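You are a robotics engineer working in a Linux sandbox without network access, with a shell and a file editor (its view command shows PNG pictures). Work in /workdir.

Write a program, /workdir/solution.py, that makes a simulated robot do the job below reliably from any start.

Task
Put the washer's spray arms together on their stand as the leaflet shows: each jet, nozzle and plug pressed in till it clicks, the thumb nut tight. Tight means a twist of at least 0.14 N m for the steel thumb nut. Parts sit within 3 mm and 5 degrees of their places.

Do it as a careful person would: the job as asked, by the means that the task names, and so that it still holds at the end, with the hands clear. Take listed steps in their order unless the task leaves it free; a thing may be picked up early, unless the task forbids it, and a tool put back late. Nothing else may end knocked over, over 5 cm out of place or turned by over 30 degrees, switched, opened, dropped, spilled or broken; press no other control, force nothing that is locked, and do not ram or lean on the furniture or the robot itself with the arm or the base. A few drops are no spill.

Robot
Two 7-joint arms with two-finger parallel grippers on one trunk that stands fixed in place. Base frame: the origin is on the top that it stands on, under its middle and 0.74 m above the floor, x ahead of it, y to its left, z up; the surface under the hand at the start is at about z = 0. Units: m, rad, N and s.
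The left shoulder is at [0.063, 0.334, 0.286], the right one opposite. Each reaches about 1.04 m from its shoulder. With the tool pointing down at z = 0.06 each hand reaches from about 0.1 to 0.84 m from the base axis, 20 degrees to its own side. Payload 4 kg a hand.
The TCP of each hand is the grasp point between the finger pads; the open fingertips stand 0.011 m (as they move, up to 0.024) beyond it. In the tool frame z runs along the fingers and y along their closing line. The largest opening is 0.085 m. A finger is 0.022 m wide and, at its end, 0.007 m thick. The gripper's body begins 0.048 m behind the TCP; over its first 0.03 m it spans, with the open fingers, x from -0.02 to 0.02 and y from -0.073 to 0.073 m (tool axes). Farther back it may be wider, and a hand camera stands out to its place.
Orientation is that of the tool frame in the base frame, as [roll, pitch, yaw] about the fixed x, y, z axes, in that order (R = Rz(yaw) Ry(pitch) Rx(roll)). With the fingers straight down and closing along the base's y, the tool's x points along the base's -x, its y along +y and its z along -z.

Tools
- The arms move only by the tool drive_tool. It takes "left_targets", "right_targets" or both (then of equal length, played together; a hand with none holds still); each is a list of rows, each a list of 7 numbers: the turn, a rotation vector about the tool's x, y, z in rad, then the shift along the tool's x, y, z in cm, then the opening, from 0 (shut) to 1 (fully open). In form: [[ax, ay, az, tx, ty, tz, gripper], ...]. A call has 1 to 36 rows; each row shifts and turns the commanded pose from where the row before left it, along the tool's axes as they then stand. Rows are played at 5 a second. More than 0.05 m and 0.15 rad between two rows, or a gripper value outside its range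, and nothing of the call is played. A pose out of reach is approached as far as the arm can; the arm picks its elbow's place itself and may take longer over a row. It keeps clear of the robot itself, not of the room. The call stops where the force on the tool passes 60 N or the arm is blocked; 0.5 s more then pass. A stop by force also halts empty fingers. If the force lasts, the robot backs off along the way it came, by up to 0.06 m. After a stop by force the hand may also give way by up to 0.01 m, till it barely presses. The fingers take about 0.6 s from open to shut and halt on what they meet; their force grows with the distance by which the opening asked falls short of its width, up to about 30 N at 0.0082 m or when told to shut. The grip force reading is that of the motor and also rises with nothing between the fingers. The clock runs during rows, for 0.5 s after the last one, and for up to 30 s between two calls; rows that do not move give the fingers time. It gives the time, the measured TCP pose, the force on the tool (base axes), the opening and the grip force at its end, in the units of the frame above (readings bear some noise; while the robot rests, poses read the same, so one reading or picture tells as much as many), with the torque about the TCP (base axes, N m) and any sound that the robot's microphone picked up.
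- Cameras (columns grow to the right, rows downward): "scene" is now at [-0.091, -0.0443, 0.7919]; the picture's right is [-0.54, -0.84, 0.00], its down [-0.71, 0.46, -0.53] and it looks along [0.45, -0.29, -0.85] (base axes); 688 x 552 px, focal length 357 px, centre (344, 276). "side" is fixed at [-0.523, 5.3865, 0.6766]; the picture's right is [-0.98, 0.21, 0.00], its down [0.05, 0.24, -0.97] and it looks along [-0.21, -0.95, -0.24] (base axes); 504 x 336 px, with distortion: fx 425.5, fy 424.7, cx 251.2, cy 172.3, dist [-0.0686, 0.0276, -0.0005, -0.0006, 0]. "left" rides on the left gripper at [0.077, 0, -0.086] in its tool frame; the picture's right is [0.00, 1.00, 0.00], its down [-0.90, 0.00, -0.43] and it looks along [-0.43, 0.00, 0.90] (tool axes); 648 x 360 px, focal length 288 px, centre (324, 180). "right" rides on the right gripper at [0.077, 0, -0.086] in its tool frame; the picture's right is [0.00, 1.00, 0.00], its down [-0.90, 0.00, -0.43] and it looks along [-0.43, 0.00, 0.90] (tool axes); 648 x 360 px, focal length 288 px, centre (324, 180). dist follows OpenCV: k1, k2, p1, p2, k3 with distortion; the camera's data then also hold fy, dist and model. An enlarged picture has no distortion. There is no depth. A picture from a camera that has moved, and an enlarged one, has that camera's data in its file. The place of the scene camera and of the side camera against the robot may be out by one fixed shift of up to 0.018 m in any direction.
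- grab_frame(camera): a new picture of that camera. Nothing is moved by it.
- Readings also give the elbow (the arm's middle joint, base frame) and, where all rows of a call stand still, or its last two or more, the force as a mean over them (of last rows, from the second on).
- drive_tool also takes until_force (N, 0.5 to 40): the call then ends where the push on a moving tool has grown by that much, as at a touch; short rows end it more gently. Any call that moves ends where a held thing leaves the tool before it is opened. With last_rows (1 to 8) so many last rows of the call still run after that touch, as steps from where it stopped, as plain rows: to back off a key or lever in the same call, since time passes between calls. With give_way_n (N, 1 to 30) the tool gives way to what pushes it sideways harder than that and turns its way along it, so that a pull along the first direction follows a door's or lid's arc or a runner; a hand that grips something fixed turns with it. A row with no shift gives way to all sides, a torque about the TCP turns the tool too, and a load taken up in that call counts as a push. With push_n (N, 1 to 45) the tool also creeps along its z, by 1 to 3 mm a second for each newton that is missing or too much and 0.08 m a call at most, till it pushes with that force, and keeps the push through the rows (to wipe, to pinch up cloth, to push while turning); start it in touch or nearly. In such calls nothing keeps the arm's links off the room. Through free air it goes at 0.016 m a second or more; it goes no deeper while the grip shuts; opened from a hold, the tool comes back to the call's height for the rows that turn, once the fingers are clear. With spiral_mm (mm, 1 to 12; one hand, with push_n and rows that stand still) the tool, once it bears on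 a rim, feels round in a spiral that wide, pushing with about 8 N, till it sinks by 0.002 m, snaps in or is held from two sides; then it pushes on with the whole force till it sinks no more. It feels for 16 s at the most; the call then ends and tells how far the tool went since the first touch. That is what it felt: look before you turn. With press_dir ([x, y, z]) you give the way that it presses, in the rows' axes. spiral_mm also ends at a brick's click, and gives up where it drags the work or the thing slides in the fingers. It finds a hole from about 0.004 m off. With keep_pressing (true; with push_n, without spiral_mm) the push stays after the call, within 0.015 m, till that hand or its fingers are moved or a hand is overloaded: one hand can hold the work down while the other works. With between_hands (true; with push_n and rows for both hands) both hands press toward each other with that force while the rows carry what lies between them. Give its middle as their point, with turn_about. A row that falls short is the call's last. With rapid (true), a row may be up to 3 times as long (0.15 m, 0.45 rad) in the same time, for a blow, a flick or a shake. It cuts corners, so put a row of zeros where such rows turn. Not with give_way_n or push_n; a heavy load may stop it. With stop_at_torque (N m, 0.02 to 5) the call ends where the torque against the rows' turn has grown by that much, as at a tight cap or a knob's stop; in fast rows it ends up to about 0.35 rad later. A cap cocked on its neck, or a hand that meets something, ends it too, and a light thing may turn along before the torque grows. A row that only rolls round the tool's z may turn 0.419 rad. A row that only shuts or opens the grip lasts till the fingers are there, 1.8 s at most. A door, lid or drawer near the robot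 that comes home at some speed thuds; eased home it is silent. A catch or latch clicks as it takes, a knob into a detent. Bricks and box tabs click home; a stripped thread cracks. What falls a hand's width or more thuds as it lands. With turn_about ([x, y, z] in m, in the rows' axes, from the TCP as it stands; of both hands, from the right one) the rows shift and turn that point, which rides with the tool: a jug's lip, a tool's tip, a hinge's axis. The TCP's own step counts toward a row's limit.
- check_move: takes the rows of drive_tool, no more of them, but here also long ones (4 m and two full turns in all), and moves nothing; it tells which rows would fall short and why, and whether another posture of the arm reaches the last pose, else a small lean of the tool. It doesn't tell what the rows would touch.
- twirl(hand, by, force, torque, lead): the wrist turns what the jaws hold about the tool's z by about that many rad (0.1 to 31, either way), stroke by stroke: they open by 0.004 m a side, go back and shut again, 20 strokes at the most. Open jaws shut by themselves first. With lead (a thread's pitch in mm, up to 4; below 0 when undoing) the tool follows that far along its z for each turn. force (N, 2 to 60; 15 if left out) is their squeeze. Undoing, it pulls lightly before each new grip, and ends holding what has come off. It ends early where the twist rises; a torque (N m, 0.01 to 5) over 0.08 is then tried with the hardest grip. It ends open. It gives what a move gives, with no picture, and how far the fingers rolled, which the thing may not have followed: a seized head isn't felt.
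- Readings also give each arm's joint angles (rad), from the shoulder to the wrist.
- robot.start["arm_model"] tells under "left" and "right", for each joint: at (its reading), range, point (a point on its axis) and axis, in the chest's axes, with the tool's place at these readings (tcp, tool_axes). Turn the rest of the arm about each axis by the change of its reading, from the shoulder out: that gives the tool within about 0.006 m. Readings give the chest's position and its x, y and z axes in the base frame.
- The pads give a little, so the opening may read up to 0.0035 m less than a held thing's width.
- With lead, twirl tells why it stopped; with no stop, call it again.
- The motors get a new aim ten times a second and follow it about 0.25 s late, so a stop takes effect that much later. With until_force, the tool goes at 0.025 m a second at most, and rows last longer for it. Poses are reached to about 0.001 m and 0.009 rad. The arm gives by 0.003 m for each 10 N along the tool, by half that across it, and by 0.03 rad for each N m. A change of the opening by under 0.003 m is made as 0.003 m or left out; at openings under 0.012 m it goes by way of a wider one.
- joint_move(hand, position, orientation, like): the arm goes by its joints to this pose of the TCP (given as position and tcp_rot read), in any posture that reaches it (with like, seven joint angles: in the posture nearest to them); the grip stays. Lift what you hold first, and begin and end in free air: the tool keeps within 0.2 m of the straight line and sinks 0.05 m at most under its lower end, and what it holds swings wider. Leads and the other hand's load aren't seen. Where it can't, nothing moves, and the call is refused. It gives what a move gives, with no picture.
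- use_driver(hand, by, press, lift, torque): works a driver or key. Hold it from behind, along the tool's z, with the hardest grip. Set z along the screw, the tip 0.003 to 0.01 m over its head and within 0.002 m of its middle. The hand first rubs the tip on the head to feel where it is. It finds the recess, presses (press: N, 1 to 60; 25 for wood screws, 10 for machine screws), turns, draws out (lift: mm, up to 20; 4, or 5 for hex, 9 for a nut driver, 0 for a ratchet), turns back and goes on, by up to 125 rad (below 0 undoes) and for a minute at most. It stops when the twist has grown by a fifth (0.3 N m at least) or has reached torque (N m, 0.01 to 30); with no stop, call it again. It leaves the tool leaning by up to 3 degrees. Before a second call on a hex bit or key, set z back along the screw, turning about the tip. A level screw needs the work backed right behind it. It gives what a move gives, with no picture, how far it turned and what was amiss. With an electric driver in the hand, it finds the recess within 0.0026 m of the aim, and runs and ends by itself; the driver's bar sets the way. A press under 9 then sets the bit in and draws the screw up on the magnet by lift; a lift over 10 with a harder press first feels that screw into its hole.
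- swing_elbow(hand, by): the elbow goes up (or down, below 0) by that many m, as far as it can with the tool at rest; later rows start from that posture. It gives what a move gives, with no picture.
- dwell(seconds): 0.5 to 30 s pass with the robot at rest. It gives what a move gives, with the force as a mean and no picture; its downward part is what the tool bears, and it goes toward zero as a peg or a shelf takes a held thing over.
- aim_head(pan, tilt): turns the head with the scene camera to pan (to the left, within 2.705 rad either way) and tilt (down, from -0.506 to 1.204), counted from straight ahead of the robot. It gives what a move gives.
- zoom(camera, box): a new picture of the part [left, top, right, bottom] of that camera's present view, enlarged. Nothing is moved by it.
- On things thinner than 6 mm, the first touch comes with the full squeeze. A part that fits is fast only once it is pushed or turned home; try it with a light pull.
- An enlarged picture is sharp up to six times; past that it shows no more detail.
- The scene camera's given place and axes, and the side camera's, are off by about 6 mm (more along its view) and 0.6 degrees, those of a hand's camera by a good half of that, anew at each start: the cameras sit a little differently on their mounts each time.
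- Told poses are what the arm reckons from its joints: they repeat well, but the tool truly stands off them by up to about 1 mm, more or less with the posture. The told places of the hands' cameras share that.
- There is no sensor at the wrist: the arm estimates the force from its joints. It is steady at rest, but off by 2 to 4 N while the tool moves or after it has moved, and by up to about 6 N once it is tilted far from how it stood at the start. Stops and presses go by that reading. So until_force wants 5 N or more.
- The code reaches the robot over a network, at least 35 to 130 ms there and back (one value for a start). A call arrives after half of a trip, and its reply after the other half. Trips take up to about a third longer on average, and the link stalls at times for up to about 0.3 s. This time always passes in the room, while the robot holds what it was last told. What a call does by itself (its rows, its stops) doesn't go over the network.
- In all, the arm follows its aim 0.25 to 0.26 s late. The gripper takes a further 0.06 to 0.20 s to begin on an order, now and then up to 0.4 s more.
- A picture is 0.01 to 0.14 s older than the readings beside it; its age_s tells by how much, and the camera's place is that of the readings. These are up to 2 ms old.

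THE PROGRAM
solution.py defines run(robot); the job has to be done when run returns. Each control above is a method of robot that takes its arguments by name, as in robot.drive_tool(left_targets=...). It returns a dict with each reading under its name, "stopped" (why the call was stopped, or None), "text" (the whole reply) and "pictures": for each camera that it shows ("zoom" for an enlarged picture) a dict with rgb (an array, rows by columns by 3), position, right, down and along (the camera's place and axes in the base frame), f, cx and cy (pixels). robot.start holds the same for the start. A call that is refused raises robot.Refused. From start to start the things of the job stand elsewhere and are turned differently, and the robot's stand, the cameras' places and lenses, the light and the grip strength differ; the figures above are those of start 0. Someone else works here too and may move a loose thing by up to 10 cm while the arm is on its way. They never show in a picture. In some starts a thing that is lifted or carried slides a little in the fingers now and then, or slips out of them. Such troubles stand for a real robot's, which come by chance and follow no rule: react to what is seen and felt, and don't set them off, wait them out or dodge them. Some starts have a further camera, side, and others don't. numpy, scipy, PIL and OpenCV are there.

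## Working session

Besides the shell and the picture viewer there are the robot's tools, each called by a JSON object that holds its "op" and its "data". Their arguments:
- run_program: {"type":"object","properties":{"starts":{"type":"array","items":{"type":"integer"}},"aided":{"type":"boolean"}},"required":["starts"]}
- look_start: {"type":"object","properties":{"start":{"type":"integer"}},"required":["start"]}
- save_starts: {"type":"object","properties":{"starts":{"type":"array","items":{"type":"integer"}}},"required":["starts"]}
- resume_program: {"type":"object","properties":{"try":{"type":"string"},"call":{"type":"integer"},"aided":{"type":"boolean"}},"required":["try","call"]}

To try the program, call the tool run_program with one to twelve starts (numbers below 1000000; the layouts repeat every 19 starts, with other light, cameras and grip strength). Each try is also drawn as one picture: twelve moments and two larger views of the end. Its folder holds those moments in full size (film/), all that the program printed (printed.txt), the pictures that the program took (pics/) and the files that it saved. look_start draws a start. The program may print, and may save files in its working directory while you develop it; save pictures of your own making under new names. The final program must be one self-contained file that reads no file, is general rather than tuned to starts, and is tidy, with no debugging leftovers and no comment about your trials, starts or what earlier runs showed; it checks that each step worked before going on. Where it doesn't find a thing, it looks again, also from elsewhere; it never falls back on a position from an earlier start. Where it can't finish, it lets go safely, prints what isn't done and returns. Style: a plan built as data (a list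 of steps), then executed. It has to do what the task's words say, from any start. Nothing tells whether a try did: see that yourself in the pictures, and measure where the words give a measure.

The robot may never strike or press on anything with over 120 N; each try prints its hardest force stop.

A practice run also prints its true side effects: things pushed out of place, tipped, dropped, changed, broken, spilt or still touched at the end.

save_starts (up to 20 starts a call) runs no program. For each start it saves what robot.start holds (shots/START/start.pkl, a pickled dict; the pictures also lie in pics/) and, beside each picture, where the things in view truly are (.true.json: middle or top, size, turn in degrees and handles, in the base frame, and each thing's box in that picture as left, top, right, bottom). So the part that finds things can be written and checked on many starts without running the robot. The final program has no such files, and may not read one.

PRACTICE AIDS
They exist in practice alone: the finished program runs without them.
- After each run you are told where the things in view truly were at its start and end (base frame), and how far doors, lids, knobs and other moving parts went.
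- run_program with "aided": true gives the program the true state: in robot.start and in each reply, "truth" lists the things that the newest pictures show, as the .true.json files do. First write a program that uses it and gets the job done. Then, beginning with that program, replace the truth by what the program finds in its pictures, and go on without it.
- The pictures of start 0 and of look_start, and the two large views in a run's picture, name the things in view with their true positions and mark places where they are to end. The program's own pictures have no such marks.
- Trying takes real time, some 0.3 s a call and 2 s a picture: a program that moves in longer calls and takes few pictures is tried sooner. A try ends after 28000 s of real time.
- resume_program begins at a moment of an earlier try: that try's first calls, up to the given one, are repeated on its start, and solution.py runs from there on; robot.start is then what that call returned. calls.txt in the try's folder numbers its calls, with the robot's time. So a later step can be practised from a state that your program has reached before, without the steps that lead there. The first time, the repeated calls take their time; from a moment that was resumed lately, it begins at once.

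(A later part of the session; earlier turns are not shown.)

```bash
cd /workdir; cat src/54_detect.py src/70_scout.py src/90_plan.py
```

```text
# ---------------------------------------------------------------- finding things in pictures

HUES = {"red": (-60, -12), "orange": (-16, 17), "yellow": (5, 50), "green": (75, 145), "blue": (160, 215)}
NEW_MERIT, KNOWN_MERIT, SURE_MERIT = 0.47, 0.33, 0.65
ODD_LEVELS = np.arange(0.008, 0.1, 0.012)


def plate_places(view):
    """The likeliest places of the stand's grey-blue plate in a view from high above, with their scores."""
    chart = Chart((0.1, -0.9), (0.8, 0.9), 0.004)
    pixels = view.pixels(chart.points(PLATE_TOP))
    colours, inside = view.sample(view.log, pixels), view.holds(pixels)
    if not inside.any():
        return []
    bright, warm, _ = shades(colours - np.median(colours[inside], 0))
    plate = np.clip((-warm - 0.06) / 0.1, 0, 1) * (bright < 0.05) * (bright > -1.0) * (warm > -0.6) * inside
    beyond = (np.abs(np.stack(np.indices((91, 91)), -1) - 45) * chart.cell - PLATE_HALF).max(-1)
    within, around = beyond < 0, (beyond > 0.004) & (beyond < 0.03)
    kernel = within / within.sum() - around / around.sum()
    scores = cv2.filter2D(plate.astype(np.float32), -1, kernel.astype(np.float32), borderType=cv2.BORDER_CONSTANT)
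    return [(score, chart.place(cell[::-1], 0.0)) for score, cell in peaks(scores, 30, 0.2)[:2]]


def find_bench(view):
    """The bench round the stand and the leaflet that a view from high above shows, or None."""
    for _, place in plate_places(view):
        starts = scan(STAND, [flat_pose(*place[:2], a) for a in (-0.06, 0, 0.06)], [view], (0.03, 0.03, 0), 0.003, count=3)
        stand = best_fit(STAND, starts, [view], freedom((0.01, 0.01, 0.006), (0.008, 0.008, 0.02)), reaches=(4, 3, 2))
        poses = [stand.pose * flat_pose(0.19, 0, a) for a in np.linspace(-0.2, 0.2, 9)]
        starts = scan(LEAFLET, poses, [view], (0.08, 0.12, 0), 0.005, count=5)
        leaflet = best_fit(LEAFLET, starts, [view], freedom((0.01, 0.01, 0.002), (0.005, 0.01, 0.04)), reaches=(4, 3, 2))
        if min(stand.support, leaflet.support) > 0.45 and min(stand.seen, leaflet.seen) > 0.4:
            behind = stand.pose.inverse() * leaflet.pose
            return Bench(flat_pose(*stand.pose.p[:2], stand.pose.yaw), flat_pose(*behind.p[:2], behind.yaw))
    return None


def camera_mount(pictures):
    """Where a hand's camera truly sits, from pictures of the finger pads, each with its opening."""
    sights = [(pad_shape(opening), View(picture, CAMERA_MOUNT)) for picture, opening in pictures]
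    starts = scan(sights[0][0], [Pose()], [sights[0][1]], (0.012, 0.012, 0.012), 0.0015, count=3)
    fits = [fit(sights, Pose(), freedom([0.005] * 3, [0.007] * 3), None, start, (12, 8, 4, 3, 2)) for start in starts]
    best = max(fits, key=lambda result: result.support)
    return best.pose.inverse() * CAMERA_MOUNT, best.support


def peaks(image, radius, least):
    """The local maxima of an image over `least`, highest first, as (value, (column, row))."""
    is_top = (image >= ndimage.maximum_filter(image, 2 * round(radius) + 1)) & (image > least)
    labels, count = ndimage.label(is_top)
    found = [(float(image[round(v), round(u)]), np.array([u, v]))
             for v, u in ndimage.center_of_mass(is_top, labels, range(1, count + 1))]
    return sorted(found, key=lambda entry: -entry[0])


class Survey:
    """One view of the bench, read for the parts that lie in it."""

    def __init__(self, view, bench):
        self.view, self.bench, self.masks = view, bench, {}
        self.fixed = moved(STAND.solids[1:], bench.stand) + solids_of(bench.fitted)
        self.known = self.fixed + bench.furniture() + view.screen.members
        ground = view.on_plane(np.stack(np.indices((view.height, view.width))[::-1], -1), 0.0)
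        bars = solids_of(thing for thing in bench.fitted if thing.kind.form == "bar")
        hidden = view.cover(solids_of(thing for thing in bench.fitted if thing.kind.form != "bar")
                            + bench.furniture() + view.screen.members) | view.cover(self.fixed) & ~view.cover(bars)
        self.is_clear = bench.holds(ground) & ~ndimage.binary_dilation(hidden, iterations=2)
        self.scale = 1 / view.pixel_size(ground[view.height // 2, view.width // 2])
        table = self.is_clear & ~view.cover(bench.shelves())
        self.table_share = table.mean()
        white = np.median(view.log[table if self.table_share > 0.05 else np.ones_like(table)], 0)
        self.bright, warm, green = shades(view.log - white)
        self.hue, self.strength = np.degrees(np.arctan2(1.15 * green, warm)), np.hypot(1.15 * green, warm)

    def darkness(self, size):
        """By how much each pixel is darker than what lies round it within `size`."""
        across = 2 * round(size * self.scale / 2) + 1
        return cv2.morphologyEx(self.bright, cv2.MORPH_BLACKHAT, np.ones((across, across), np.uint8))

    def hue_between(self, low, high):
        return (self.hue - low) % 360 < high - low

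    def mask(self, colour):
        if colour not in self.masks:
            self.masks[colour] = self.pixels_of(colour)
        return self.masks[colour]

    def pixels_of(self, colour):
        if colour == "black":
            return (self.strength < 0.45) & ((self.darkness(0.06) > 0.55) | (self.bright < -1.2))
        if colour == "wood":
            return (self.strength > 0.2) & (self.strength < 0.8) & self.hue_between(5, 55) & (self.bright > -0.95)
        return (self.strength > 0.45) & self.hue_between(*HUES[colour])

    def blobs(self, colour, size):
        """The pixels round which a colour gathers, the plainest first."""
        share = cv2.GaussianBlur((self.mask(colour) & self.is_clear).astype(np.float32), (0, 0), size * self.scale)
        return [pixel for _, pixel in peaks(share, 1.6 * size * self.scale, 0.3)[:10]]

    def holes(self):
        """The pixels of small dark spots."""
        dark = cv2.GaussianBlur(self.darkness(0.02) * (self.strength < 0.9), (0, 0), 0.002 * self.scale)
        return [pixel for _, pixel in peaks(dark * self.is_clear, 0.008 * self.scale, 0.25)[:60]]

    def colour_match(self, thing):
        """How well a thing's outline is filled by its colour, and no more than that, from 0 to 1."""
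        if thing.kind.colour in ("steel", "grey"):
            body = self.view.cover(thing.solids()) & self.is_clear
            return float(np.mean(self.strength[body] < 0.33)) if body.any() else 0.0
        body, mask = self.view.cover(thing.solids()), self.mask(thing.kind.colour)
        outside = ndimage.distance_transform_edt(~body) / self.scale
        inside, around = body & self.is_clear, (outside > 0.002) & (outside < 0.006) & self.is_clear
        if not inside.any() or not around.any():
            return 0.0
        return min(1.0, mask[inside].mean() / (0.85 if thing.kind.form == "peg" else 0.7)) * (1 - mask[around].mean())

    def judge(self, kind, starts):
        """The thing of this kind that fits best from one of these poses, with its merit."""
        is_askew = Thing(kind, starts[0]).is_askew
        result = best_fit(kind.shape, starts, [self.view], lying_freedom(kind, is_askew), Solids(self.known),
                          (8, 6, 4, 3, 2) if is_askew else (4, 3, 2))
        thing, seen = Thing(kind, result.pose), min(1.0, result.seen / (0.55 if kind.form == "bar" else 0.8))
        thing.merit = result.support * self.colour_match(thing) * seen * (0.85 if is_askew else 1.0)
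        return thing

    def posed(self, kind, places, elevations):
        """Readings of a washer or peg that rests at one of some places, with its axis at one of some elevations."""
        axes, reach = [axis for elevation in elevations for axis in directions(elevation)], 0.6 * kind.radius
        for level, point in places:
            poses = [resting(kind, point, axis, level) for axis in axes]
            starts = scan(kind.shape, poses, [self.view], (reach, reach, 0), 0.0012, count=max(2, len(elevations)))
            yield self.judge(kind, starts)

    def small_part(self, kind, pixel, height, is_sought):
        """The best reading of a blob as a washer or peg."""
        places = self.bench.levels_along(self.view, pixel, height)
        thing = likeliest(thing for posture in kind.postures for thing in self.posed(kind, places, [posture]))
        if is_sought and thing.merit < SURE_MERIT:
            return likeliest([thing, *self.posed(kind, places, kind.odd_postures)])
        return thing

    def bars(self, kind, holes, level):
        """Readings of a bar at a level, wherever its row of holes lies well on the dark spots."""
        spots = np.array([self.view.on_plane(pixel, level + kind.height) for pixel in holes]).reshape(-1, 3)
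        places, found = np.array(kind.holes + [0.0]), []
        for a, b in itertools.combinations(spots, 2):
            gap = np.linalg.norm(b - a)
            for first in places[np.abs(places[None] - places[:, None] - gap).min(1) < 0.003] if gap > 0.025 else ():
                row = a + (places - first)[:, None] * (b - a) / gap
                misses = np.linalg.norm(row[:, None] - spots, axis=2).min(1)
                if np.sum(misses < 0.004) >= 3:
                    pose = flat_pose(*row[-1, :2], math.atan2(b[1] - a[1], b[0] - a[0]), level)
                    found.append((np.maximum(1 - misses / 0.008, 0).sum(), pose))
        starts = []
        for _, pose in sorted(found, key=lambda entry: -entry[0]):
            if len(starts) < 4 and all(np.linalg.norm(pose.p - start.p) > 0.01 for start in starts):
                starts.append(pose)
        return [self.judge(kind, [start]) for start in starts]

    def sightings(self, kind, holes, is_sought):
        if kind.form == "bar":
            found = self.bars(kind, holes, 0.0)
            if is_sought and all(thing.merit < SURE_MERIT for thing in found):
                found += [thing for level in ODD_LEVELS for thing in self.bars(kind, holes, level)]
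            return found
        if kind is NUT:
            bars = [thing for thing in self.bench.loose + self.bench.fitted if thing.kind.form == "bar"]
            drilled = self.view.cover(self.bench.boards + solids_of(bars))
            return [self.small_part(kind, pixel, kind.height, is_sought) for pixel in holes
                    if not drilled[round(pixel[1]), round(pixel[0])]]
        size = (0.55 if kind.form == "peg" else 0.75) * kind.radius
        return [self.small_part(kind, pixel, kind.height / 2, is_sought and rank < 5)
                for rank, pixel in enumerate(self.blobs(kind.colour, size))]

    def is_in_view(self, thing):
        others = Solids(self.known + solids_of(known for known in self.bench.loose if known is not thing))
        share = visible_edges(thing.kind.shape, thing.pose, self.view, others)[-1]
        return share > (0.6 if thing.kind.form == "bar" else 0.85)

    def again(self, thing):
        """A new reading of a known thing."""
        lift = 0.0 if thing.is_askew else self.bench.level_under(thing) - thing.foot
        return self.judge(thing.kind, [thing.pose.raised(lift)])

    def take_in(self, sought=None, focus=None):
        """Note the boards and the parts, in place of the focus and of all that should be in view."""
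        bench, holes = self.bench, self.holes()
        if self.table_share > 0.3:
            bench.note_boards(self.view, self.mask("wood"), self.is_clear)
        for kind in KINDS:
            expected = [thing for thing in bench.of_kind(kind) if thing is focus or self.is_in_view(thing)]
            bench.loose = [thing for thing in bench.loose if thing not in expected]
            found = [thing for thing in self.sightings(kind, holes, kind is sought) if thing.merit > NEW_MERIT]
            for thing in found + [thing for thing in map(self.again, expected) if thing.merit > KNOWN_MERIT]:
                if bench.holds(thing.middle) and (bench.is_on_spindle(thing) or not thing.sinks_into(self.fixed)):
                    bench.note(thing)


def likeliest(things):
    return max(things, key=lambda thing: thing.merit)


def lying_freedom(kind, is_askew):
    """How far the pose of a part that rests on the bench may be off a first guess."""
    if not is_askew:
        return freedom((0.004, 0.004, 0.0006), (0.004, 0.004, 0.2 if kind.form == "peg" else 0.03))
    if kind.form == "bar":
        return freedom((0.006, 0.006, 0.008), (0.12, 0.12, 0.03))
    return freedom((0.004, 0.004, 0.002), (0.15, 0.15, 0.2))
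# ---------------------------------------------------------------- looking round

SURVEY_BOXES = ((0, 0, 396, 220), (252, 0, 648, 220))

# How a camera is held to look round: its height, how far it looks ahead of straight down, and its turn.
Gaze = namedtuple("Gaze", "height slant twist", defaults=(0.06, 0.0))
SEARCH_GAZES = [Gaze(height, slant, twist + more) for more in (0.0, 0.2)
                for height, slant, twist in ((0.42, 0.06, 0.4), (0.25, 0.8, 0.0), (0.28, 0.06, 0.0), (0.33, 0.4, 0.4))]


class Scout:
    """Takes the hands' cameras over the bench, and notes what they show."""

    def __init__(self, bench, arms):
        self.bench, self.arms = bench, arms
        self.leaflet_merit, self.searches = 0.1, 0

    def outlooks(self, arms, points, gaze):
        """Poses in which a camera looks down, each with its arm and the points that it would show."""
        pitch, ahead = gaze.height / 3.6, gaze.height * math.tan(gaze.slant)
        targets = np.unique(np.round(points[:, :2] / pitch), axis=0) * pitch
        fixed, fitted = self.bench.furniture() + [arm.foot for arm in self.arms], Solids(solids_of(self.bench.fitted))
        for arm in arms:
            for_hand, for_links = arm.obstacles(arm.other.resting_body())
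            for target, yaw in itertools.product(targets, gaze.twist + YAWS[::3]):
                axes = tool_axes(yaw, 0.21 + gaze.slant)
                pose = Pose((*(target - ahead * heading(yaw)[:2]), gaze.height) - axes @ CAMERA_MOUNT.p, axes)
                if arm.ease(pose, for_links) > 0.3 and hand_gap(pose, arm.opening, for_hand) > 0.02:
                    eye, (u, v) = pose.out(CAMERA_MOUNT.p), arm.frame_pixels(pose, points).T
                    shown = (np.abs(u - FRAME[0] / 2) < 260) & (v > 22) & (v < 198)
                    if shown.any():
                        screen = Solids(fixed + arm.link_solids(pose))
                        shown[shown] = ~screen.hide(eye, points[shown], 0.012) & ~fitted.hide(eye, points[shown], 0.003)
                        yield arm, pose, shown

    def views_of(self, points, gaze, least=0.008, arms=None):
        """Go from outlook to outlook, the most telling first, till the points are seen; yields the views of each."""
        outlooks, unseen = list(self.outlooks(arms or self.arms, points, gaze)), np.ones(len(points), bool)

        def worth(outlook):
            arm, pose, shown = outlook
            distance, angle = arm.pose.apart(pose)
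            return np.sum(shown & unseen) / (1 + 0.4 * distance + 0.08 * angle + 0.3 * (not arm.other.is_parked))

        while outlooks:
            outlooks.sort(key=worth)
            arm, pose, shown = outlooks.pop()
            if np.sum(shown & unseen) <= least * len(points):
                return
            arm.take_turn()
            if not arm.travel(pose):
                outlooks = [o for o in outlooks if o[0] is not arm or not o[1].is_near(pose, 0.15, 0.4)]
                continue
            if not arm.is_calibrated and not arm.held:
                arm.calibrate()
            if arm.is_calibrated:
                unseen &= ~shown
                yield [arm.look(box) for box in SURVEY_BOXES]

    def area(self, low=WORK_AREA[0], high=WORK_AREA[1], cell=0.04):
        """Points spread over a part of the work place, but for those under the furniture."""
        points = self.bench.stand.out(Chart(np.add(low, cell / 2), high, cell).points(0.01).reshape(-1, 3))
        solids = Solids(self.bench.furniture() + [arm.foot for arm in self.arms])
        return points[(solids.distances(points).min(0) > 0) & self.bench.holds(points)]

    def place_stand(self):
        """Measure the stand with a hand's camera. Tells whether that worked."""
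        bench = self.bench
        for twist in (0.0, 0.4):
            for views in self.views_of(self.area(-PLATE_HALF, PLATE_HALF), Gaze(0.43, twist=twist)):
                starts = scan(STAND, [bench.stand], views, (0.036, 0.036, 0), 0.003, count=3)
                stand = best_fit(STAND, starts, views, freedom((0.01, 0.01, 0.0002), (0.0003, 0.0003, 0.03)))
                if stand.support > 0.3 and stand.seen > 0.6:
                    bench.stand = flat_pose(*stand.pose.p[:2], stand.pose.yaw)
                    return True
        return False

    def place_leaflet(self, views):
        """Measure the leaflet again, if these views show it better than any before."""
        bench = self.bench
        result = best_fit(LEAFLET, [bench.stand * bench.leaflet], views,
                          freedom((0.005, 0.005, 0.0003), (0.001, 0.002, 0.015)), reaches=(10, 6, 4, 3, 2))
        if result.support > 0.65 and result.support * result.seen > self.leaflet_merit:
            behind, self.leaflet_merit = bench.stand.inverse() * result.pose, result.support * result.seen
            bench.leaflet = flat_pose(*behind.p[:2], behind.yaw)

    def take_in(self, views, sought=None, focus=None):
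        for view in views:
            Survey(view, self.bench).take_in(sought, focus)

    def survey(self, wanted):
        """Look over the work place; its rim only if parts are still missing."""
        for low, high in ((WORK_AREA[0] + 0.09, WORK_AREA[1] - 0.11), WORK_AREA):
            for views in self.views_of(self.area(low, high), Gaze(0.45), least=0.025):
                self.place_leaflet(views)
                self.take_in(views)
            if all(len(self.bench.of_kind(kind)) >= wanted.count(kind) for kind in wanted):
                return

    def calibrate(self):
        """See to it that the camera of each arm is calibrated, over the bench."""
        for arm in self.arms:
            if not arm.is_calibrated:
                self.take_in(next(self.views_of(self.area(), Gaze(0.36), arms=[arm]), []))

    def search(self, kind, count, near=None):
        """Look round a place, or else everywhere and each time in another way, till so many loose parts of a kind
        are known."""
        if near is None:
            points, gaze = self.area(cell=0.03), SEARCH_GAZES[self.searches % len(SEARCH_GAZES)]
            self.searches += 1
        else:
            middle = self.bench.stand.into(near)[:2]
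            points, gaze = self.area(middle - 0.14, middle + 0.14, 0.02), Gaze(0.36)
        for views in self.views_of(points, gaze):
            self.take_in(views, kind)
            if len(self.bench.of_kind(kind)) >= count:
                return
# ---------------------------------------------------------------- the job

# A part, and its seat in the stand's frame: x, y and z in mm, and its turn.
Place = namedtuple("Place", "kind x y z yaw", defaults=(0.0,))

LEAFLET_ORDER = [
    Place(RING, 0, 0, 24),
    Place(WASH_ARM, 0, 0, 34, math.pi / 2),
    *[Place(kind, 0, side * y, 52) for kind, y in ((BLUE_JET, 55), (BLUE_JET, 90), (ORANGE_JET, 122), (PLUG, 154))
      for side in (1, -1)],
    Place(SLEEVE, 0, 0, 58),
    Place(RINSE_ARM, 0, 0, 80),
    *[Place(NOZZLE, side * x, 0, 96) for x in (58, 106) for side in (1, -1)],
    Place(BUSH, 0, 0, 96),
    Place(NUT, 0, 0, 104),
]

# Where a hand goes to look for the stand: the share of its reach that it keeps, its height, and the x that it looks at.
LOOKOUTS = ((1.0, 0.44, 0.47), (0.85, 0.5, 0.53), (1.0, 0.5, 0.42), (0.75, 0.42, 0.5))


def lookout(arm, share, height, ahead):
    place = arm.chain.shoulder + share * (arm.pose.p - arm.chain.shoulder)
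    return Pose(place, tool_axes(0.0, 0.21 + math.atan2(ahead - place[0], height + 0.1))).at_height(height)


class Job:
    """The things that a step of the plan can do. Each raises a Setback if it has not worked."""

    def __init__(self, robot):
        self.robot, readings = robot, dict(robot.start)
        self.arms = [Arm(robot, side, readings) for side in ("left", "right")]
        for arm, other in zip(self.arms, self.arms[::-1]):
            arm.other = other
        self.has_head_view = "head pan, tilt" in readings
        self.lookouts = itertools.cycle([(arm, lookout(arm, *place)) for place in LOOKOUTS for arm in self.arms])
        self.scout = self.fitter = self.seat = None
        self.seats = {}

    def next_overview(self):
        """First the view of the head's camera, if there is a head; then those of the hands, from high up."""
        if self.has_head_view:
            self.has_head_view, picture = False, self.robot.start["pictures"]["scene"]
            screen = Solids([solid for arm in self.arms for solid in arm.body() + [arm.foot]])
            return View(picture, told_pose(picture), screen)
        arm, pose = next(self.lookouts)
        if arm.bench:
            arm.travel(pose)
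        else:
            arm.drive(straight(arm.pose, pose))
        return arm.look((0.0, 0.0, *FRAME))

    def find_stand(self):
        bench = find_bench(self.next_overview())
        if bench is None:
            raise Setback("the stand does not show in this view")
        for arm in self.arms:
            arm.take_bench(bench)
        self.scout = Scout(bench, self.arms)
        if not self.scout.place_stand():
            raise Setback("the hands' cameras do not show the stand")
        self.fitter = Fitter(bench, self.arms, self.scout)
        for place in LEAFLET_ORDER:
            pose = flat_pose(place.x / 1000, place.y / 1000, place.yaw, place.z / 1000)
            self.seats[place] = Thing(place.kind, bench.stand * pose)

    def find_parts(self):
        self.scout.survey([place.kind for place in LEAFLET_ORDER])
        self.scout.calibrate()

    def make_room(self, kind):
        seats = list(self.seats.values())
        last = max(number for number, seat in enumerate(seats) if seat.kind is kind)
        self.seat = seats[last]
        self.fitter.free(self.seat, solids_of(seats[:last]))

    def fit(self, place):
        self.seat = self.seats[place]
        self.fitter.fit_part(self.seat)

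    def withdraw(self):
        if self.fitter is None:
            return
        self.fitter.let_go(self.seat)
        for arm in sorted(self.arms, key=lambda arm: arm.pose.p[2]):
            if not (arm.park() or arm.travel(arm.pose.at_height(0.3))):
                raise Setback(f"the {arm.side} arm finds no way out of the work")


Step = namedtuple("Step", "what action arguments attempts is_needed", defaults=((), 4, True))

PLAN = [
    Step("find the stand", Job.find_stand, attempts=9),
    Step("find the parts", Job.find_parts),
    *[Step(f"keep the {kind.name} within reach", Job.make_room, (kind,), is_needed=False) for kind in KINDS[3:]],
    *[Step(f"fit the {place.kind.name}", Job.fit, (place,), attempts=12) for place in LEAFLET_ORDER],
]
LAST_STEP = Step("take the hands away", Job.withdraw)


def carry_out(job, step):
    """Try a step till it works. Tells whether it did."""
    for _ in range(step.attempts):
        try:
            step.action(job, *step.arguments)
            return True
        except Setback as setback:
            print(f"{step.what}: {setback}")
    return False


def run(robot):
    job, undone = Job(robot), list(PLAN)
    while undone and (carry_out(job, undone[0]) or not undone[0].is_needed):
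        undone.pop(0)
    if not carry_out(job, LAST_STEP):
        undone.append(LAST_STEP)
    print("Not done: " + "; ".join(step.what for step in undone) if undone else "The spray arms are put together.")
```

```bash
cd /workdir; cat dev/env.py; cat src/52_bench.py
```

```text
import glob,pickle,json,time,sys
from PIL import Image
for _f in sorted(glob.glob('/workdir/src/*.py')): exec(compile(open(_f).read(),_f,'exec'))
np.set_printoptions(precision=3,suppress=True,linewidth=170)
def start(s): return pickle.load(open(f'/workdir/shots/{s}/start.pkl','rb'))
def sheet(ims,cols,out='/workdir/pics/m.png'):
    h=max(i.shape[0] for i in ims);w=max(i.shape[1] for i in ims);W=np.zeros((h*((len(ims)+cols-1)//cols),w*cols,3),np.uint8)
    for k,i in enumerate(ims):
        if i.ndim==2:i=np.dstack([i]*3)
        W[k//cols*h:k//cols*h+i.shape[0],k%cols*w:k%cols*w+i.shape[1]]=np.clip(i,0,255)
    Image.fromarray(W).save(out)
def overlay(view,items,gain=1.5,up=1,crop=None):
    im=cv2.resize(np.clip(view.rgb*gain,0,255).astype(np.uint8),None,fx=up,fy=up,interpolation=cv2.INTER_CUBIC);allp=[]
    for it in items:
        shape,pose=it[:2];_,px,n,w,_=visible_edges(shape,pose,view,it[2] if len(it)>2 else None);allp.append(px)
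        for (u,v),ww in zip((px+.5)*up-.5,w): im[int(round(v)),int(round(u))]=(255,0,255) if ww>.6 else (0,255,255)
    if crop:
        px=np.vstack(allp)*up;c=(px.min(0)+px.max(0))/2;x0=int(np.clip(c[0]-crop[0]/2,0,im.shape[1]-crop[0]));y0=int(np.clip(c[1]-crop[1]/2,0,im.shape[0]-crop[1]));im=im[y0:y0+crop[1],x0:x0+crop[0]]
    return im
def residuals(shape,pose,view,screen=None,reach=3):
    pts,px,n,w,_=visible_edges(shape,pose,view,screen)
    if len(pts)<1: return pts,px,n,w,np.zeros(0),np.zeros(0)
    pl,st=edge_candidates(view,px,n,reach);m=st*np.exp(-.5*(pl/(.6*reach))**2);b=m.argmax(1);e=np.arange(len(b))
    return pts,px,n,w,pl[e,b],m[e,b]
def bundle(build,x0,sig,iters=(6,4,3,3,2,2),verbose=True,fsc=.5):
    """build(x)->[(shape,pose,view,screen)]; x: dict; sig: dict of prior sigmas. Point identity via nearest 3D match."""
    from scipy.spatial import cKDTree
    names=list(sig);x=dict(x0)
    for reach in iters:
        base=build(x);R=[residuals(*b,reach=reach) for b in base];J=[]
        for k in names:
            h=sig[k]*0.01;x2=dict(x);x2[k]+=h;col=[]
            for b,r in zip(build(x2),R):
                if len(r[0])==0: continue
                p2=b[1].out(b[0].edges(b[1].into(b[2].eye.p))[0]);d,i=cKDTree(p2).query(r[0]);dv=((b[2].pixels(p2[i])-r[1])*r[2]).sum(1)/0.01
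                dv[d>0.0003]=0;col.append(dv)
            J.append(np.concatenate(col))
        J=np.array(J).T;res=np.concatenate([r[4] for r in R]);w0=np.concatenate([r[3]*r[5] for r in R]);st=np.array([(x[k]-x0[k])/sig[k] for k in names]);d=np.zeros(len(names))
        for _ in range(5):
            w=w0/(1+((res-J@d)/max(fsc,reach*.25))**2)/.5**2*.3;H=J.T@(J*w[:,None])+np.eye(len(names));d=np.linalg.solve(H,J.T@(w*res)-st)
        for k,dd in zip(names,d): x[k]+=dd*sig[k]
    sd=np.sqrt(np.diag(np.linalg.inv(H)))
    if verbose: print(' '.join('%s=%.2f(%.2f)'%(k,x[k],s*sig[k]) for k,s in zip(names,sd) if k[0]!='_'),'| rms %.2f sup %.2f'%(np.sqrt(np.average((res-J@d)**2,weights=w)),w0.sum()/np.concatenate([r[3] for r in R]).sum()))
    return x
def P6(x,k): return Pose(np.array([x[k+c] for c in 'xyz'])/1000,turn(np.radians([x[k+c] for c in 'abc'])))
def add6(x,sig,k,sp,sr):
    for c in 'xyz': x[k+c]=0.;sig[k+c]=sp
    for c in 'abc': x[k+c]=0.;sig[k+c]=sr
class _U(pickle.Unpickler):
    def persistent_load(s,k): return None if k[0]=='none' else globals()[k[1]] if k[0]=='cls' else next(x for x in KINDS if x.name==k[1])
def states(run,tags=None):
    run=glob.glob(f'/workdir/runs/{run}*')[0]
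    with open(run+'/states.pkl','rb') as f:
        while True:
            try: d=_U(f).load()
            except EOFError: return
            if tags is None or d['tag'] in tags: d['run']=run;yield d
def view_of(d):
    v=d['view'];rgb=np.array(Image.open(zooms(d['run'])[getattr(v,'pic',d['pic'])]))
    return View(dict(rgb=rgb,f=v.f,cx=v.centre[0]+.5,cy=v.centre[1]+.5),v.eye,v.screen)
def zooms(run): return sorted(glob.glob(glob.glob(run if run[0]=='/' else f'/workdir/runs/{run}*')[0]+'/pics/*_zoom.png'),key=lambda f:int(f.split('/')[-1].split('_')[0]))
def mocked(name):
    with open('/tmp/mock/%s.pkl'%name,'rb') as f:
        while True:
            try: yield _U(f).load()
            except EOFError: return
def why(P,move):
    arm,(fh,fl)=move.arm,P.obstacles[move.arm]
    if arm.chain.slack(arm.chain.posture(move.pose))<.06: return 'reach'
    if arm.ease(move.pose,fl)<.06: return 'links'
    if hand_gap(move.pose,move.opening,fh)<.0003: return 'hand'
    if arm.ease(move.hover,fl)<.06: return 'uplinks'
    if len(move.watch) and fh.hide(move.hover.out(arm.mount.p),move.watch).any(): return 'view'
    return 'ok' if P.strain(move) is not None else 'gap'
from collections import Counter
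def ptxt(p): y,l=yaw_and_lean(p);return '%s yaw %.0f lean %.0f'%(np.round(p.p*1000),math.degrees(y),math.degrees(l))
def fit_of(s):
    sc=next(states('021_start0' if s==0 else '038_start%d'%s if s<7 else '039_start%d'%s,('surveyed',)))['scout'];sc=Scout(sc.bench,sc.arms);f=Fitter(sc.bench,sc.arms,sc)
    for a in sc.arms: a.is_calibrated=True
    f.seats={p:Thing(p.kind,f.bench.stand*flat_pose(p.x/1000,p.y/1000,p.yaw,p.z/1000)) for p in LEAFLET_ORDER}
    return f
def show_holds(cases,cols=2,gain=1.3,refit=False):
    ims=[]
    for run,pics in cases:
        for d in states(run,('hold',)):
            if d['pic'] in pics:
                v=view_of(d);arm=d['arm'];r=measure_hold(arm,v) if refit else d['result']
                own=v.seen_from(arm.pose,Solids(finger_solids(arm.width)+palm_solids(arm.width)))
                im=overlay(own,[(arm.held.kind.shape,r.pose)],gain=gain)
                cv2.putText(im,'%s %d %.2f'%(run[4:],d['pic'],r.support),(5,20),0,.6,(0,255,0),1);ims.append(im)
    sheet(ims,cols)
# ---------------------------------------------------------------- what is known of the bench

WORK_AREA = np.array([(-0.45, -0.62), (0.4, 0.64)])
BOARD_TOP = 0.014


class Bench:
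    """The stand; the leaflet and the work place, given in the stand's frame; and the parts, loose or fitted."""

    def __init__(self, stand, leaflet):
        self.stand, self.leaflet = stand, leaflet
        self.boards, self.loose, self.fitted = [], [], []
        self.chart = Chart(stand.p[:2] + WORK_AREA[0], stand.p[:2] + WORK_AREA[1], 0.003)
        self.wood = np.zeros(self.chart.shape, bool)

    def holds(self, points, border=0.0):
        local = self.stand.into(points)[..., :2]
        return np.all((local > WORK_AREA[0] + border) & (local < WORK_AREA[1] - border), axis=-1)

    def is_on_spindle(self, thing):
        """Whether the spindle passes through a washer or bar that is not yet fitted, or points at it from close by."""
        is_free = thing.kind.form != "peg" and all(other.kind is not thing.kind for other in self.fitted)
        return is_free and np.hypot(*self.stand.into(thing.pose.p)[:2]) < 0.01 and thing.pose.p[2] > 0.02

    def furniture(self):
        """The skirting, the walls, the next work place, the robot's mast and the leaflet."""
        stand = self.stand
        solids = [block(stand, (0.41, -1.0, 0.0), (0.6, 2.0, 0.1), 0.005),
                  block(stand, (0.42, -1.0, 0.0), (0.6, 2.0, 1.5), 0.008),
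                  block(stand, (-1.0, -0.8, 0.0), (0.6, -0.635, 1.5), 0.015),
                  block(stand, (0.1, 0.68, 0.0), (0.41, 1.6, 0.27), 0.015),
                  block(stand, (-0.45, 0.68, 0.0), (0.1, 1.6, 0.06), 0.015),
                  drum(Pose(), 0.051, 0.0, 0.09, 0.003),
                  block(Pose(), (-0.16, -0.028, 0.085), (0.079, 0.028, 0.111), 0.004),
                  block(Pose(), (-0.12, -0.02, 0.1), (0.02, 0.02, 0.6), 0.02),
                  block(Pose(), (-0.12, -0.045, 0.6), (0.045, 0.045, 0.9), 0.015)]
        return solids + moved(LEAFLET.solids, stand * self.leaflet, 0.002)

    def solids(self):
        plate, *uprights = moved(STAND.solids, self.stand)
        return (self.furniture() + self.boards + [plate] + moved(uprights, Pose(), 0.001)
                + solids_of(self.loose, 0.001) + solids_of(self.fitted))

    def shelves(self):
        """The level faces that a part may lie on, as boxes, the highest first."""
        boxes = moved(STAND.solids[:1], self.stand) + self.boards
        boxes += [thing.solids()[-1] for thing in self.loose + self.fitted if thing.kind.form == "bar"]
        return sorted(boxes, key=lambda shelf: -shelf.pose.p[2] - shelf.half[2])

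    def levels_along(self, view, pixel, height):
        """Each level on which a thing may rest that shows at a pixel with a point `height` over its foot,
        with that point."""
        found = []
        for shelf in self.shelves():
            level = shelf.pose.p[2] + shelf.half[2]
            point = view.on_plane(pixel, level + height)
            if level + height < view.eye.p[2] and np.all(np.abs(shelf.pose.into(point)[:2]) < shelf.half[:2]):
                found.append((level, point))
                if level < 0.03:
                    return found
        return found + [(0.0, view.on_plane(pixel, height))]

    def level_under(self, thing):
        for shelf in self.shelves():
            level = shelf.pose.p[2] + shelf.half[2]
            if level < thing.middle[2] and np.all(np.abs(shelf.pose.into(thing.middle)[:2]) < shelf.half[:2]):
                return level
        return 0.0

    def footing(self, thing):
        """The level from which the grasps of a thing are reckoned."""
        level = self.level_under(thing)
        if thing.is_askew:
            return max(level, thing.foot if thing.is_lying else thing.middle[2] - thing.kind.height / 2)
        return level if thing.foot < level + 0.004 else thing.foot

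    def note_boards(self, view, is_wood, is_clear):
        """Add a view's wooden pixels to the chart, and box in each wooden patch."""
        points = np.concatenate([self.chart.points(0.002), self.chart.points(BOARD_TOP)])
        seen, wood = (np.minimum(*np.split(view.sample(np.float32(mask), view.pixels(points), cv2.BORDER_CONSTANT), 2))
                      for mask in (is_clear, is_wood))
        is_steep = unit(view.eye.p - self.chart.points(0.0))[..., 2] > 0.65
        self.wood = np.where(is_steep & (seen > 0.99), wood > 0.3, self.wood)
        patches = ndimage.binary_opening(ndimage.binary_closing(self.wood), iterations=2)
        labels, count = ndimage.label(patches)
        self.boards = []
        for label in range(1, count + 1):
            cells = np.argwhere(labels == label)
            if len(cells) * self.chart.cell ** 2 > 0.0015:
                (x, y), sides, angle = cv2.minAreaRect(self.chart.place(cells, 0.0)[:, :2].astype(np.float32))
                half = np.array(sides) / 2 + self.chart.cell / 2
                frame = flat_pose(x, y, math.radians(angle))
                self.boards.append(block(frame, (*-half, 0.0), (*half, BOARD_TOP), 0.001))

    def note(self, thing):
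        """Take in a sighting: of things that claim the same room, a bar stays, or else the better seen one."""
        def rank(one):
            return one.kind.form == "bar", one.merit

        rivals = [known for known in self.loose
                  if known.kind is thing.kind and thing.kind.form == "bar" or known.overlaps(thing)]
        if all(rank(thing) > rank(rival) for rival in rivals):
            self.loose = [known for known in self.loose if known not in rivals] + [thing]

    @contextlib.contextmanager
    def without(self, thing):
        loose = self.loose
        self.loose = [other for other in loose if other is not thing]
        try:
            yield
        finally:
            self.loose = loose

    def of_kind(self, kind):
        return [thing for thing in self.loose if thing.kind is kind]
```

```bash
cd /workdir; cat src/50_parts.py; awk -F'[# ]' '$2>640 && $2<740' runs/049_start1025/log.txt | cut -c1-190 | head -90
```

```text
# ---------------------------------------------------------------- the stand and the parts (sizes in mm)

PLATE_TOP, FLANGE_TOP, SPINDLE_TOP = 0.006, 0.024, 0.1175
SADDLE_HALF = 0.00565
PLATE_HALF = np.array([0.104, 0.134])
HOLE_RADII = (4.65, 3.7)
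SADDLES = ((106.0, 24.8, 33.7, 43.6, 0.0), (82.8, 18.7, 79.4, 88.8, math.pi / 2))


def box(low, high):
    return block(Pose(), np.array(low) / 1000, np.array(high) / 1000)


def saddle(distance, half_width, seat, top, yaw):
    """A fork that holds a spray arm, across the y axis and then turned by `yaw`."""
    ear = [(half_width, top - 2), (half_width - 2, top), (half_width - 3.7, top), (half_width - 5.7, top - 2),
           (half_width - 5.7, seat)]
    shape = prism([(-half_width, 6), (half_width, 6), *ear, *[(-x, y) for x, y in ear[::-1]]], -5.65, 5.65, 0.003)
    shape.solids = [box((-half_width, 6, -5.65), (half_width, seat, 5.65))] + [
        box((side * half_width, seat, -5.65), (side * (half_width - 5.7), top, 5.65)) for side in (1, -1)]
    return shape.at(flat_pose(0, 0, yaw) * Pose((0.0, distance / 1000, 0.0), turn((math.pi / 2, 0.0, 0.0))))


def stand_shape():
    shape = prism(rounded(208, 267.5, 1, 1), 0, 6, 0.005)
    shape.solids = [box((-104, -134, 0), (104, 134, 6))]
    shape += lathe([(24, 6), (24, 10), (20, 10), (20, 24), (7, 24), (7, 102), (4, 106), (4, 116.5), (3, 117.5),
                    (0, 117.5)], 0.002)
    for *sizes, yaw in SADDLES:
        shape += saddle(*sizes, yaw) + saddle(*sizes, yaw + math.pi)
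    return shape


def leaflet_shape():
    """The lines along the leaflet's foot, from the middle of it; it leans back toward x."""
    shape = line((0, -210, 0), (0, 210, 0), 0.008)
    for y, low in ((-210, 0), (0, 8), (210, 0)):
        shape += line((0, y, low), (0, y, 45), 0.008)
    shape.solids = [box((0, -214, 0), (30, 214, 297)), box((-6, -220, 45), (36, 220, 303))]
    shape = shape.at(Pose((0.0, 0.0, 0.006), about_y(math.radians(30.3))))
    shape.solids += [box((0, -214, 0), (60, 214, 6)), box((60, -214, 0), (199, 214, 100)),
                     box((110, -220, 100), (199, 220, 196))]
    return shape


def pad_shape(opening):
    """The edges of the finger pads that the hand's own camera sees."""
    inner, tip = 500 * opening + 3.6 * opening, 1000 * fingertip(opening)
    base, shape = tip - 37.5, Shape()
    for side in (1, -1):
        for (x0, y0, z0), (x1, y1, z1) in (
                ((11, 6.65, base + 1), (11, 6.65, tip - 8)), ((11, 1.55, base + 1), (11, 1.55, tip - 5)),
                ((11, 2, base), (11, 6, base)), ((9.4, 1, tip - 1), (9.4, 6, tip - 1)),
                ((-11, 0, base + 3), (-11, 0, tip - 7)), ((-6, 0, tip), (6, 0, tip)),
                ((10, 1.55, base), (-10, 1.55, base))):
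            shape += line((x0, side * (inner + y0), z0), (x1, side * (inner + y1), z1), 0.0007)
    return shape


class Kind:
    """A sort of part. Its form is a washer or a bar, with the origin under its middle, or a peg, with the origin
    in its shoulder, the head up and the stem down. Its postures are the elevations of its axis in which it usually
    lies; the odd ones are those in which it may come to rest after a fall."""

    def __init__(self, name, form, colour, shape, radius, height, **sizes):
        self.name, self.form, self.colour, self.shape = name, form, colour, shape
        self.radius, self.height = radius / 1000, height / 1000
        self.stem = sizes.get("stem", 0.0) / 1000
        self.ends = [(side * sizes.get("length", 0.0) / 2000, 0.0, 0.0) for side in (1, -1)]
        self.barrel = sizes.get("barrel", height) / 1000
        self.holes = [side * x / 1000 for x in sizes.get("holes", ()) for side in (1, -1)]
        self.postures, self.odd_postures = sizes.get("postures", ()), sizes.get("odd_postures", ())
        self.points = np.vstack([surface(solid, 0.008) for solid in shape.solids])


def washer(name, colour, radius, height, hole, outer_chamfer, inner_chamfer, hub=0.0, postures=(math.pi / 2,),
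           odd_postures=(1.3, 1.05, 0.7, 0.35, 0.0)):
    """A ring; a narrower hub under it does not show from above."""
    shape = lathe([(hole, hub), (radius - outer_chamfer, hub), (radius, hub + outer_chamfer),
                   (radius, height - outer_chamfer), (radius - outer_chamfer, height), (hole + inner_chamfer, height),
                   (hole, height - inner_chamfer), (hole, hub)], 0.0015)
    shape.solids = [drum(Pose(), radius / 1000, 0.0, (height - inner_chamfer) / 1000)]
    return Kind(name, "washer", colour, shape, radius, height, postures=postures, odd_postures=odd_postures)


def bar(name, colour, length, width, height, corner, holes, hole_radius, hub):
    shape = prism(rounded(length, width, corner), 0, height, 0.004) + hub
    shape.solids.append(box((1 - length / 2, -width / 2, 0), (length / 2 - 1, width / 2, height)))
    for x in holes:
        shape += bore(x, 0, height, hole_radius) + bore(-x, 0, height, hole_radius)
    return Kind(name, "bar", colour, shape, width / 2, height, length=length, holes=holes)


def peg(name, colour, radius, barrel, crown, height, stem_radius, stem):
    shape = lathe([(0, -stem), (stem_radius - 1.3, -stem), (stem_radius, 1.9 - stem), (stem_radius, 0), (radius, 0),
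                   (radius, barrel), (crown, height), (0, height)], 0.0007)
    return Kind(name, "peg", colour, shape, radius, height, stem=stem, barrel=barrel, postures=(-math.pi / 2, 0.0),
                odd_postures=(-1.15, -0.7, -0.3, 0.3, 0.7))


STAND, LEAFLET = stand_shape(), leaflet_shape()
RING = washer("bearing ring", "green", 18, 10, 7.5, 0.7, 1.1)
SLEEVE = washer("spacer sleeve", "black", 12.9, 22, 7.5, 0.5, 1.0, postures=(math.pi / 2, 0.0), odd_postures=(1.3, 0.3))
BUSH = washer("brass bush", "yellow", 13.95, 8, 7.5, 0.5, 1.0)
NUT = washer("thumb nut", "steel", 14.95, 16, 4.35, 0.75, 0.45, hub=5.3, odd_postures=(1.3, 1.1))
WASH_ARM = bar("wash arm", "steel", 340, 35.9, 18, 12, (154, 122, 90, 55), HOLE_RADII[0], lathe(
    [(16.3, 18), (16.3, 23.4), (15.7, 24), (8.7, 24), (7.7, 23), (7.7, 20)], 0.002))
RINSE_ARM = bar("rinse arm", "grey", 250, 24, 16, 8, (106, 58), HOLE_RADII[1], bore(0, 0, 16, 7.3))
PLUG = peg("black end plug", "black", 8.8, 12.5, 7.3, 14.05, 4.4, 10)
ORANGE_JET = peg("orange jet", "orange", 8.42, 11.1, 5.4, 15.1, 4.4, 10)
BLUE_JET = peg("blue jet", "blue", 8.42, 11.1, 5.4, 15.1, 4.4, 10)
NOZZLE = peg("red nozzle", "red", 6.88, 10.5, 4.0, 13.95, 3.4, 9)
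KINDS = (WASH_ARM, RINSE_ARM, RING, SLEEVE, BUSH, NUT, PLUG, ORANGE_JET, BLUE_JET, NOZZLE)


class Thing:
    """A part at a pose, and how well the pictures bore that out."""

    def __init__(self, kind, pose, merit=1.0):
        self.kind, self.pose, self.merit = kind, pose, merit

    @property
    def middle(self):
        return self.pose.out((0.0, 0.0, self.kind.height / 2))

    @property
    def axis(self):
        return self.pose.R[:, 2]

    @property
    def points(self):
        return self.pose.out(self.kind.points)

    @property
    def foot(self):
        return min(map(lowest, self.solids()))

    @property
    def is_lying(self):
        return abs(self.axis[2]) < 0.9

    @property
    def is_askew(self):
        """Whether it leans on something, or has come to rest in an odd way."""
        if self.kind.form == "bar":
            return self.pose.out(self.kind.ends)[:, 2].max() > 0.003
        elevation = math.asin(np.clip(self.axis[2], -1.0, 1.0))
        return all(abs(elevation - usual) > 0.1 for usual in self.kind.postures)

    def solids(self, margin=0.0):
        return moved(self.kind.shape.solids, self.pose, margin)

    def sinks_into(self, solids):
        return Solids(solids).clearance(np.vstack([self.points, self.middle])) < -0.003

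    def overlaps(self, other):
        return self.sinks_into(other.solids()) or other.sinks_into(self.solids())


def solids_of(things, margin=0.0):
    return [solid for thing in things for solid in thing.solids(margin)]


def resting(kind, middle, axis, level):
    """The pose of a part that rests at a level with its middle over a point."""
    pose = axis_pose(middle - axis * kind.height / 2, axis)
    return pose.raised(level - Thing(kind, pose).foot)
#641 1049s !! the black end plug has slipped from the fingers
#641 1049s  search black end plug 2 [0.4 0.1 0.1]
#642 1054s  travel right True [400.   27.1 256.6] yaw 90 lean 15 0.1s
#644 1054s   survey pic 85 4.0s loose 9 boards 2 
#644 1054s   survey pic 85 2.6s loose 9 boards 2 
#645 1068s  travel right True [327.1 200.  256.6] yaw -0 lean 15 0.1s
#647 1068s   survey pic 87 5.3s loose 9 boards 2 
#647 1068s   survey pic 87 6.6s loose 9 boards 2 
#648 1089s  travel right True [600.  -72.9 256.6] yaw 90 lean 15 0.1s
#650 1089s   survey pic 89 5.5s loose 9 boards 2 
#650 1089s   survey pic 89 0.9s loose 9 boards 2 
#651 1098s  travel right True [500.  127.1 256.6] yaw 90 lean 15 0.1s
#653 1098s   survey pic 91 4.4s loose 9 boards 2 
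#653 1098s   survey pic 91 2.0s loose 9 boards 2 
#653 1098s  searched MISSED ['m0.62 [ 78.4 477.9   8.5] el0']
#655 1110s  travel right True [ 262.1 -537.8  390. ] yaw -46 lean 0 0.1s
#657 1121s  travel left True [439.6 435.6  59.9] yaw -26 lean 52 0.1s
#659 1121s   survey pic 92 0.7s loose 9 boards 2 ['m0.88 [-1.6  1.3  0.3] true [ 1.7 -2.   0.2] tilt 90 yaw -25.0']
#663 1126s  feel short 0.3 F [-1.3  0.1  2.4] w 30.0
#665 1128s  gripped black end plug 0.90 cost 0.98 w 18.1
#665 1128s REFUSED joint_move it found no way there; nothing moved
#667 1130s DROP black end plug at [ 84.2 475.5  38.4]
#667 1130s !! fit the black end plug: the left arm was stopped: the held thing left the tool
#668 1131s !! the black end plug has slipped from the fingers
#668 1131s  search black end plug 1 [0.5 0.4 0. ]
#669 1145s  travel left True [348.5 451.5 256.6] yaw -45 lean 15 0.1s
#671 1145s   survey pic 94 2.1s loose 9 boards 2 
#671 1145s   survey pic 94 3.7s loose 10 boards 2 
#671 1145s  searched FOUND ['m0.59 [-119.9  313.3    8.6] el0']
#673 1167s  travel left True [410.3 482.5  46.8] yaw -29 lean 58 0.1s
#675 1167s   survey pic 95 0.8s loose 10 boards 2 ['m0.85 [-1.4 -1.1  0.4] true [ 2.5 -1.4  0.2] tilt 90 yaw 61.0']
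#677 1169s  travel left True [442.5 463.   58.3] yaw -29 lean 58 0.0s
#679 1169s   survey pic 96 0.7s loose 10 boards 2 ['m0.86 [ 0.6 -0.1 -0. ] true [ 1.9 -1.3  0.2] tilt 90 yaw 61.0']
#681 1172s  travel left True [409.5 481.4  46.8] yaw -29 lean 58 0.0s
#683 1172s   survey pic 97 0.7s loose 10 boards 2 ['m0.86 [-0.5 -0.1  0. ] true [ 2.4 -1.2  0.2] tilt 90 yaw 61.0']
#685 1174s  travel left True [442.6 462.7  58.3] yaw -29 lean 58 0.0s
#687 1174s   survey pic 98 0.7s loose 10 boards 2 ['m0.87 [ 0.3  0.4 -0.1] true [ 2.1 -1.6  0.3] tilt 90 yaw 61.0']
#689 1177s  travel left True [409.3 481.7  46.8] yaw -29 lean 58 0.0s
#691 1177s   survey pic 99 0.7s loose 10 boards 2 ['m0.86 [-0.6 -0.2  0.1] true [ 2.6 -1.4  0.2] tilt 90 yaw 61.0']
#693 1180s  travel left True [442.3 462.9  58.3] yaw -29 lean 58 0.0s
#695 1180s   survey pic 100 0.7s loose 10 boards 2 ['m0.88 [0.7 0.  0.1] true [ 1.9 -1.5  0.1] tilt 90 yaw 61.0']
#697 1182s  travel left True [409.5 481.6  46.8] yaw -29 lean 58 0.0s
#699 1182s   survey pic 101 0.7s loose 10 boards 2 ['m0.89 [-0.4 -0.2 -0.1] true [ 2.3 -1.3  0.2] tilt 90 yaw 61.0']
#701 1184s  travel left True [442.6 462.8  58.3] yaw -29 lean 58 0.0s
#703 1184s   survey pic 102 0.7s loose 10 boards 2 ['m0.87 [ 0.4 -0.2 -0. ] true [ 1.9 -1.1  0.2] tilt 90 yaw 61.0']
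#707 1189s  feel short 0.6 F [-2.2  2.   2.8] w 30.0
#709 1192s  gripped black end plug 1.02 cost 1.26 w 17.7
#709 1192s REFUSED joint_move it found no way there; nothing moved
#712 1203s  travel left True [388.9 108.6  94. ] yaw 15 lean -31 0.2s
#714 1203s   hold pic 103 sup 0.68 seen 0.91 size 0.0 moved [ 0.6 -0.1  0.4] [-1.1 -0.   0.7] true [-0.6 -1.4 -0.1] tilt 1 yaw 166.0
#714 1203s   seat pic 103 sup 0.40 seen 0.14 size 0.4 shift [-1.4  1.8  0.3] yaw -1.14
#720 1208s  bear left 1.0:0 1.5:2 1.5:5
#721 1208s   hold pic 104 sup 0.66 seen 0.89 size 0.0 moved [-0. -0. -0.] [-0.1 -0.3  0. ] true [-0.4 -2.1  0.1] tilt 1 yaw 165.0
#721 1208s   seat pic 104 sup 0.56 seen 0.10 size 0.4 shift [-1.4  1.6  0.3] yaw -2.11
#721 1208s  sound -3.209338401722274 [-1.4  2.9  1.7]
#731 1217s  bear left 1.3:0 2.2:1 2.7:2 3.5:4 4.6:6 5.6:7 6.3:9 7.4:11 7.8:13
#732 1217s   hold pic 105 sup 0.68 seen 0.67 size 0.2 moved [-0.  -0.1  0. ] [ 0.8 -0.3 -0.5] true [-1.4 -1.7 -0.9] tilt 1 yaw 165.0
#732 1217s  depth 6.3 of 6.3
#732 1217s  lowered height 3.7
#736 1222s  travel left True [375.2 104.9 119.9] yaw 15 lean 0 0.0s
#738 1222s   seat pic 106 sup 0.54 seen 0.19 size -0.6 shift [-2.5  1.4  0.9] yaw 1.33
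#738 1222s   seated pic 106 sup 0.79 seen 0.72 size -1.9 height 3.0 tilt 0.7 true [-1.2 -0.9  4. ] tilt 1 yaw 165.0
```

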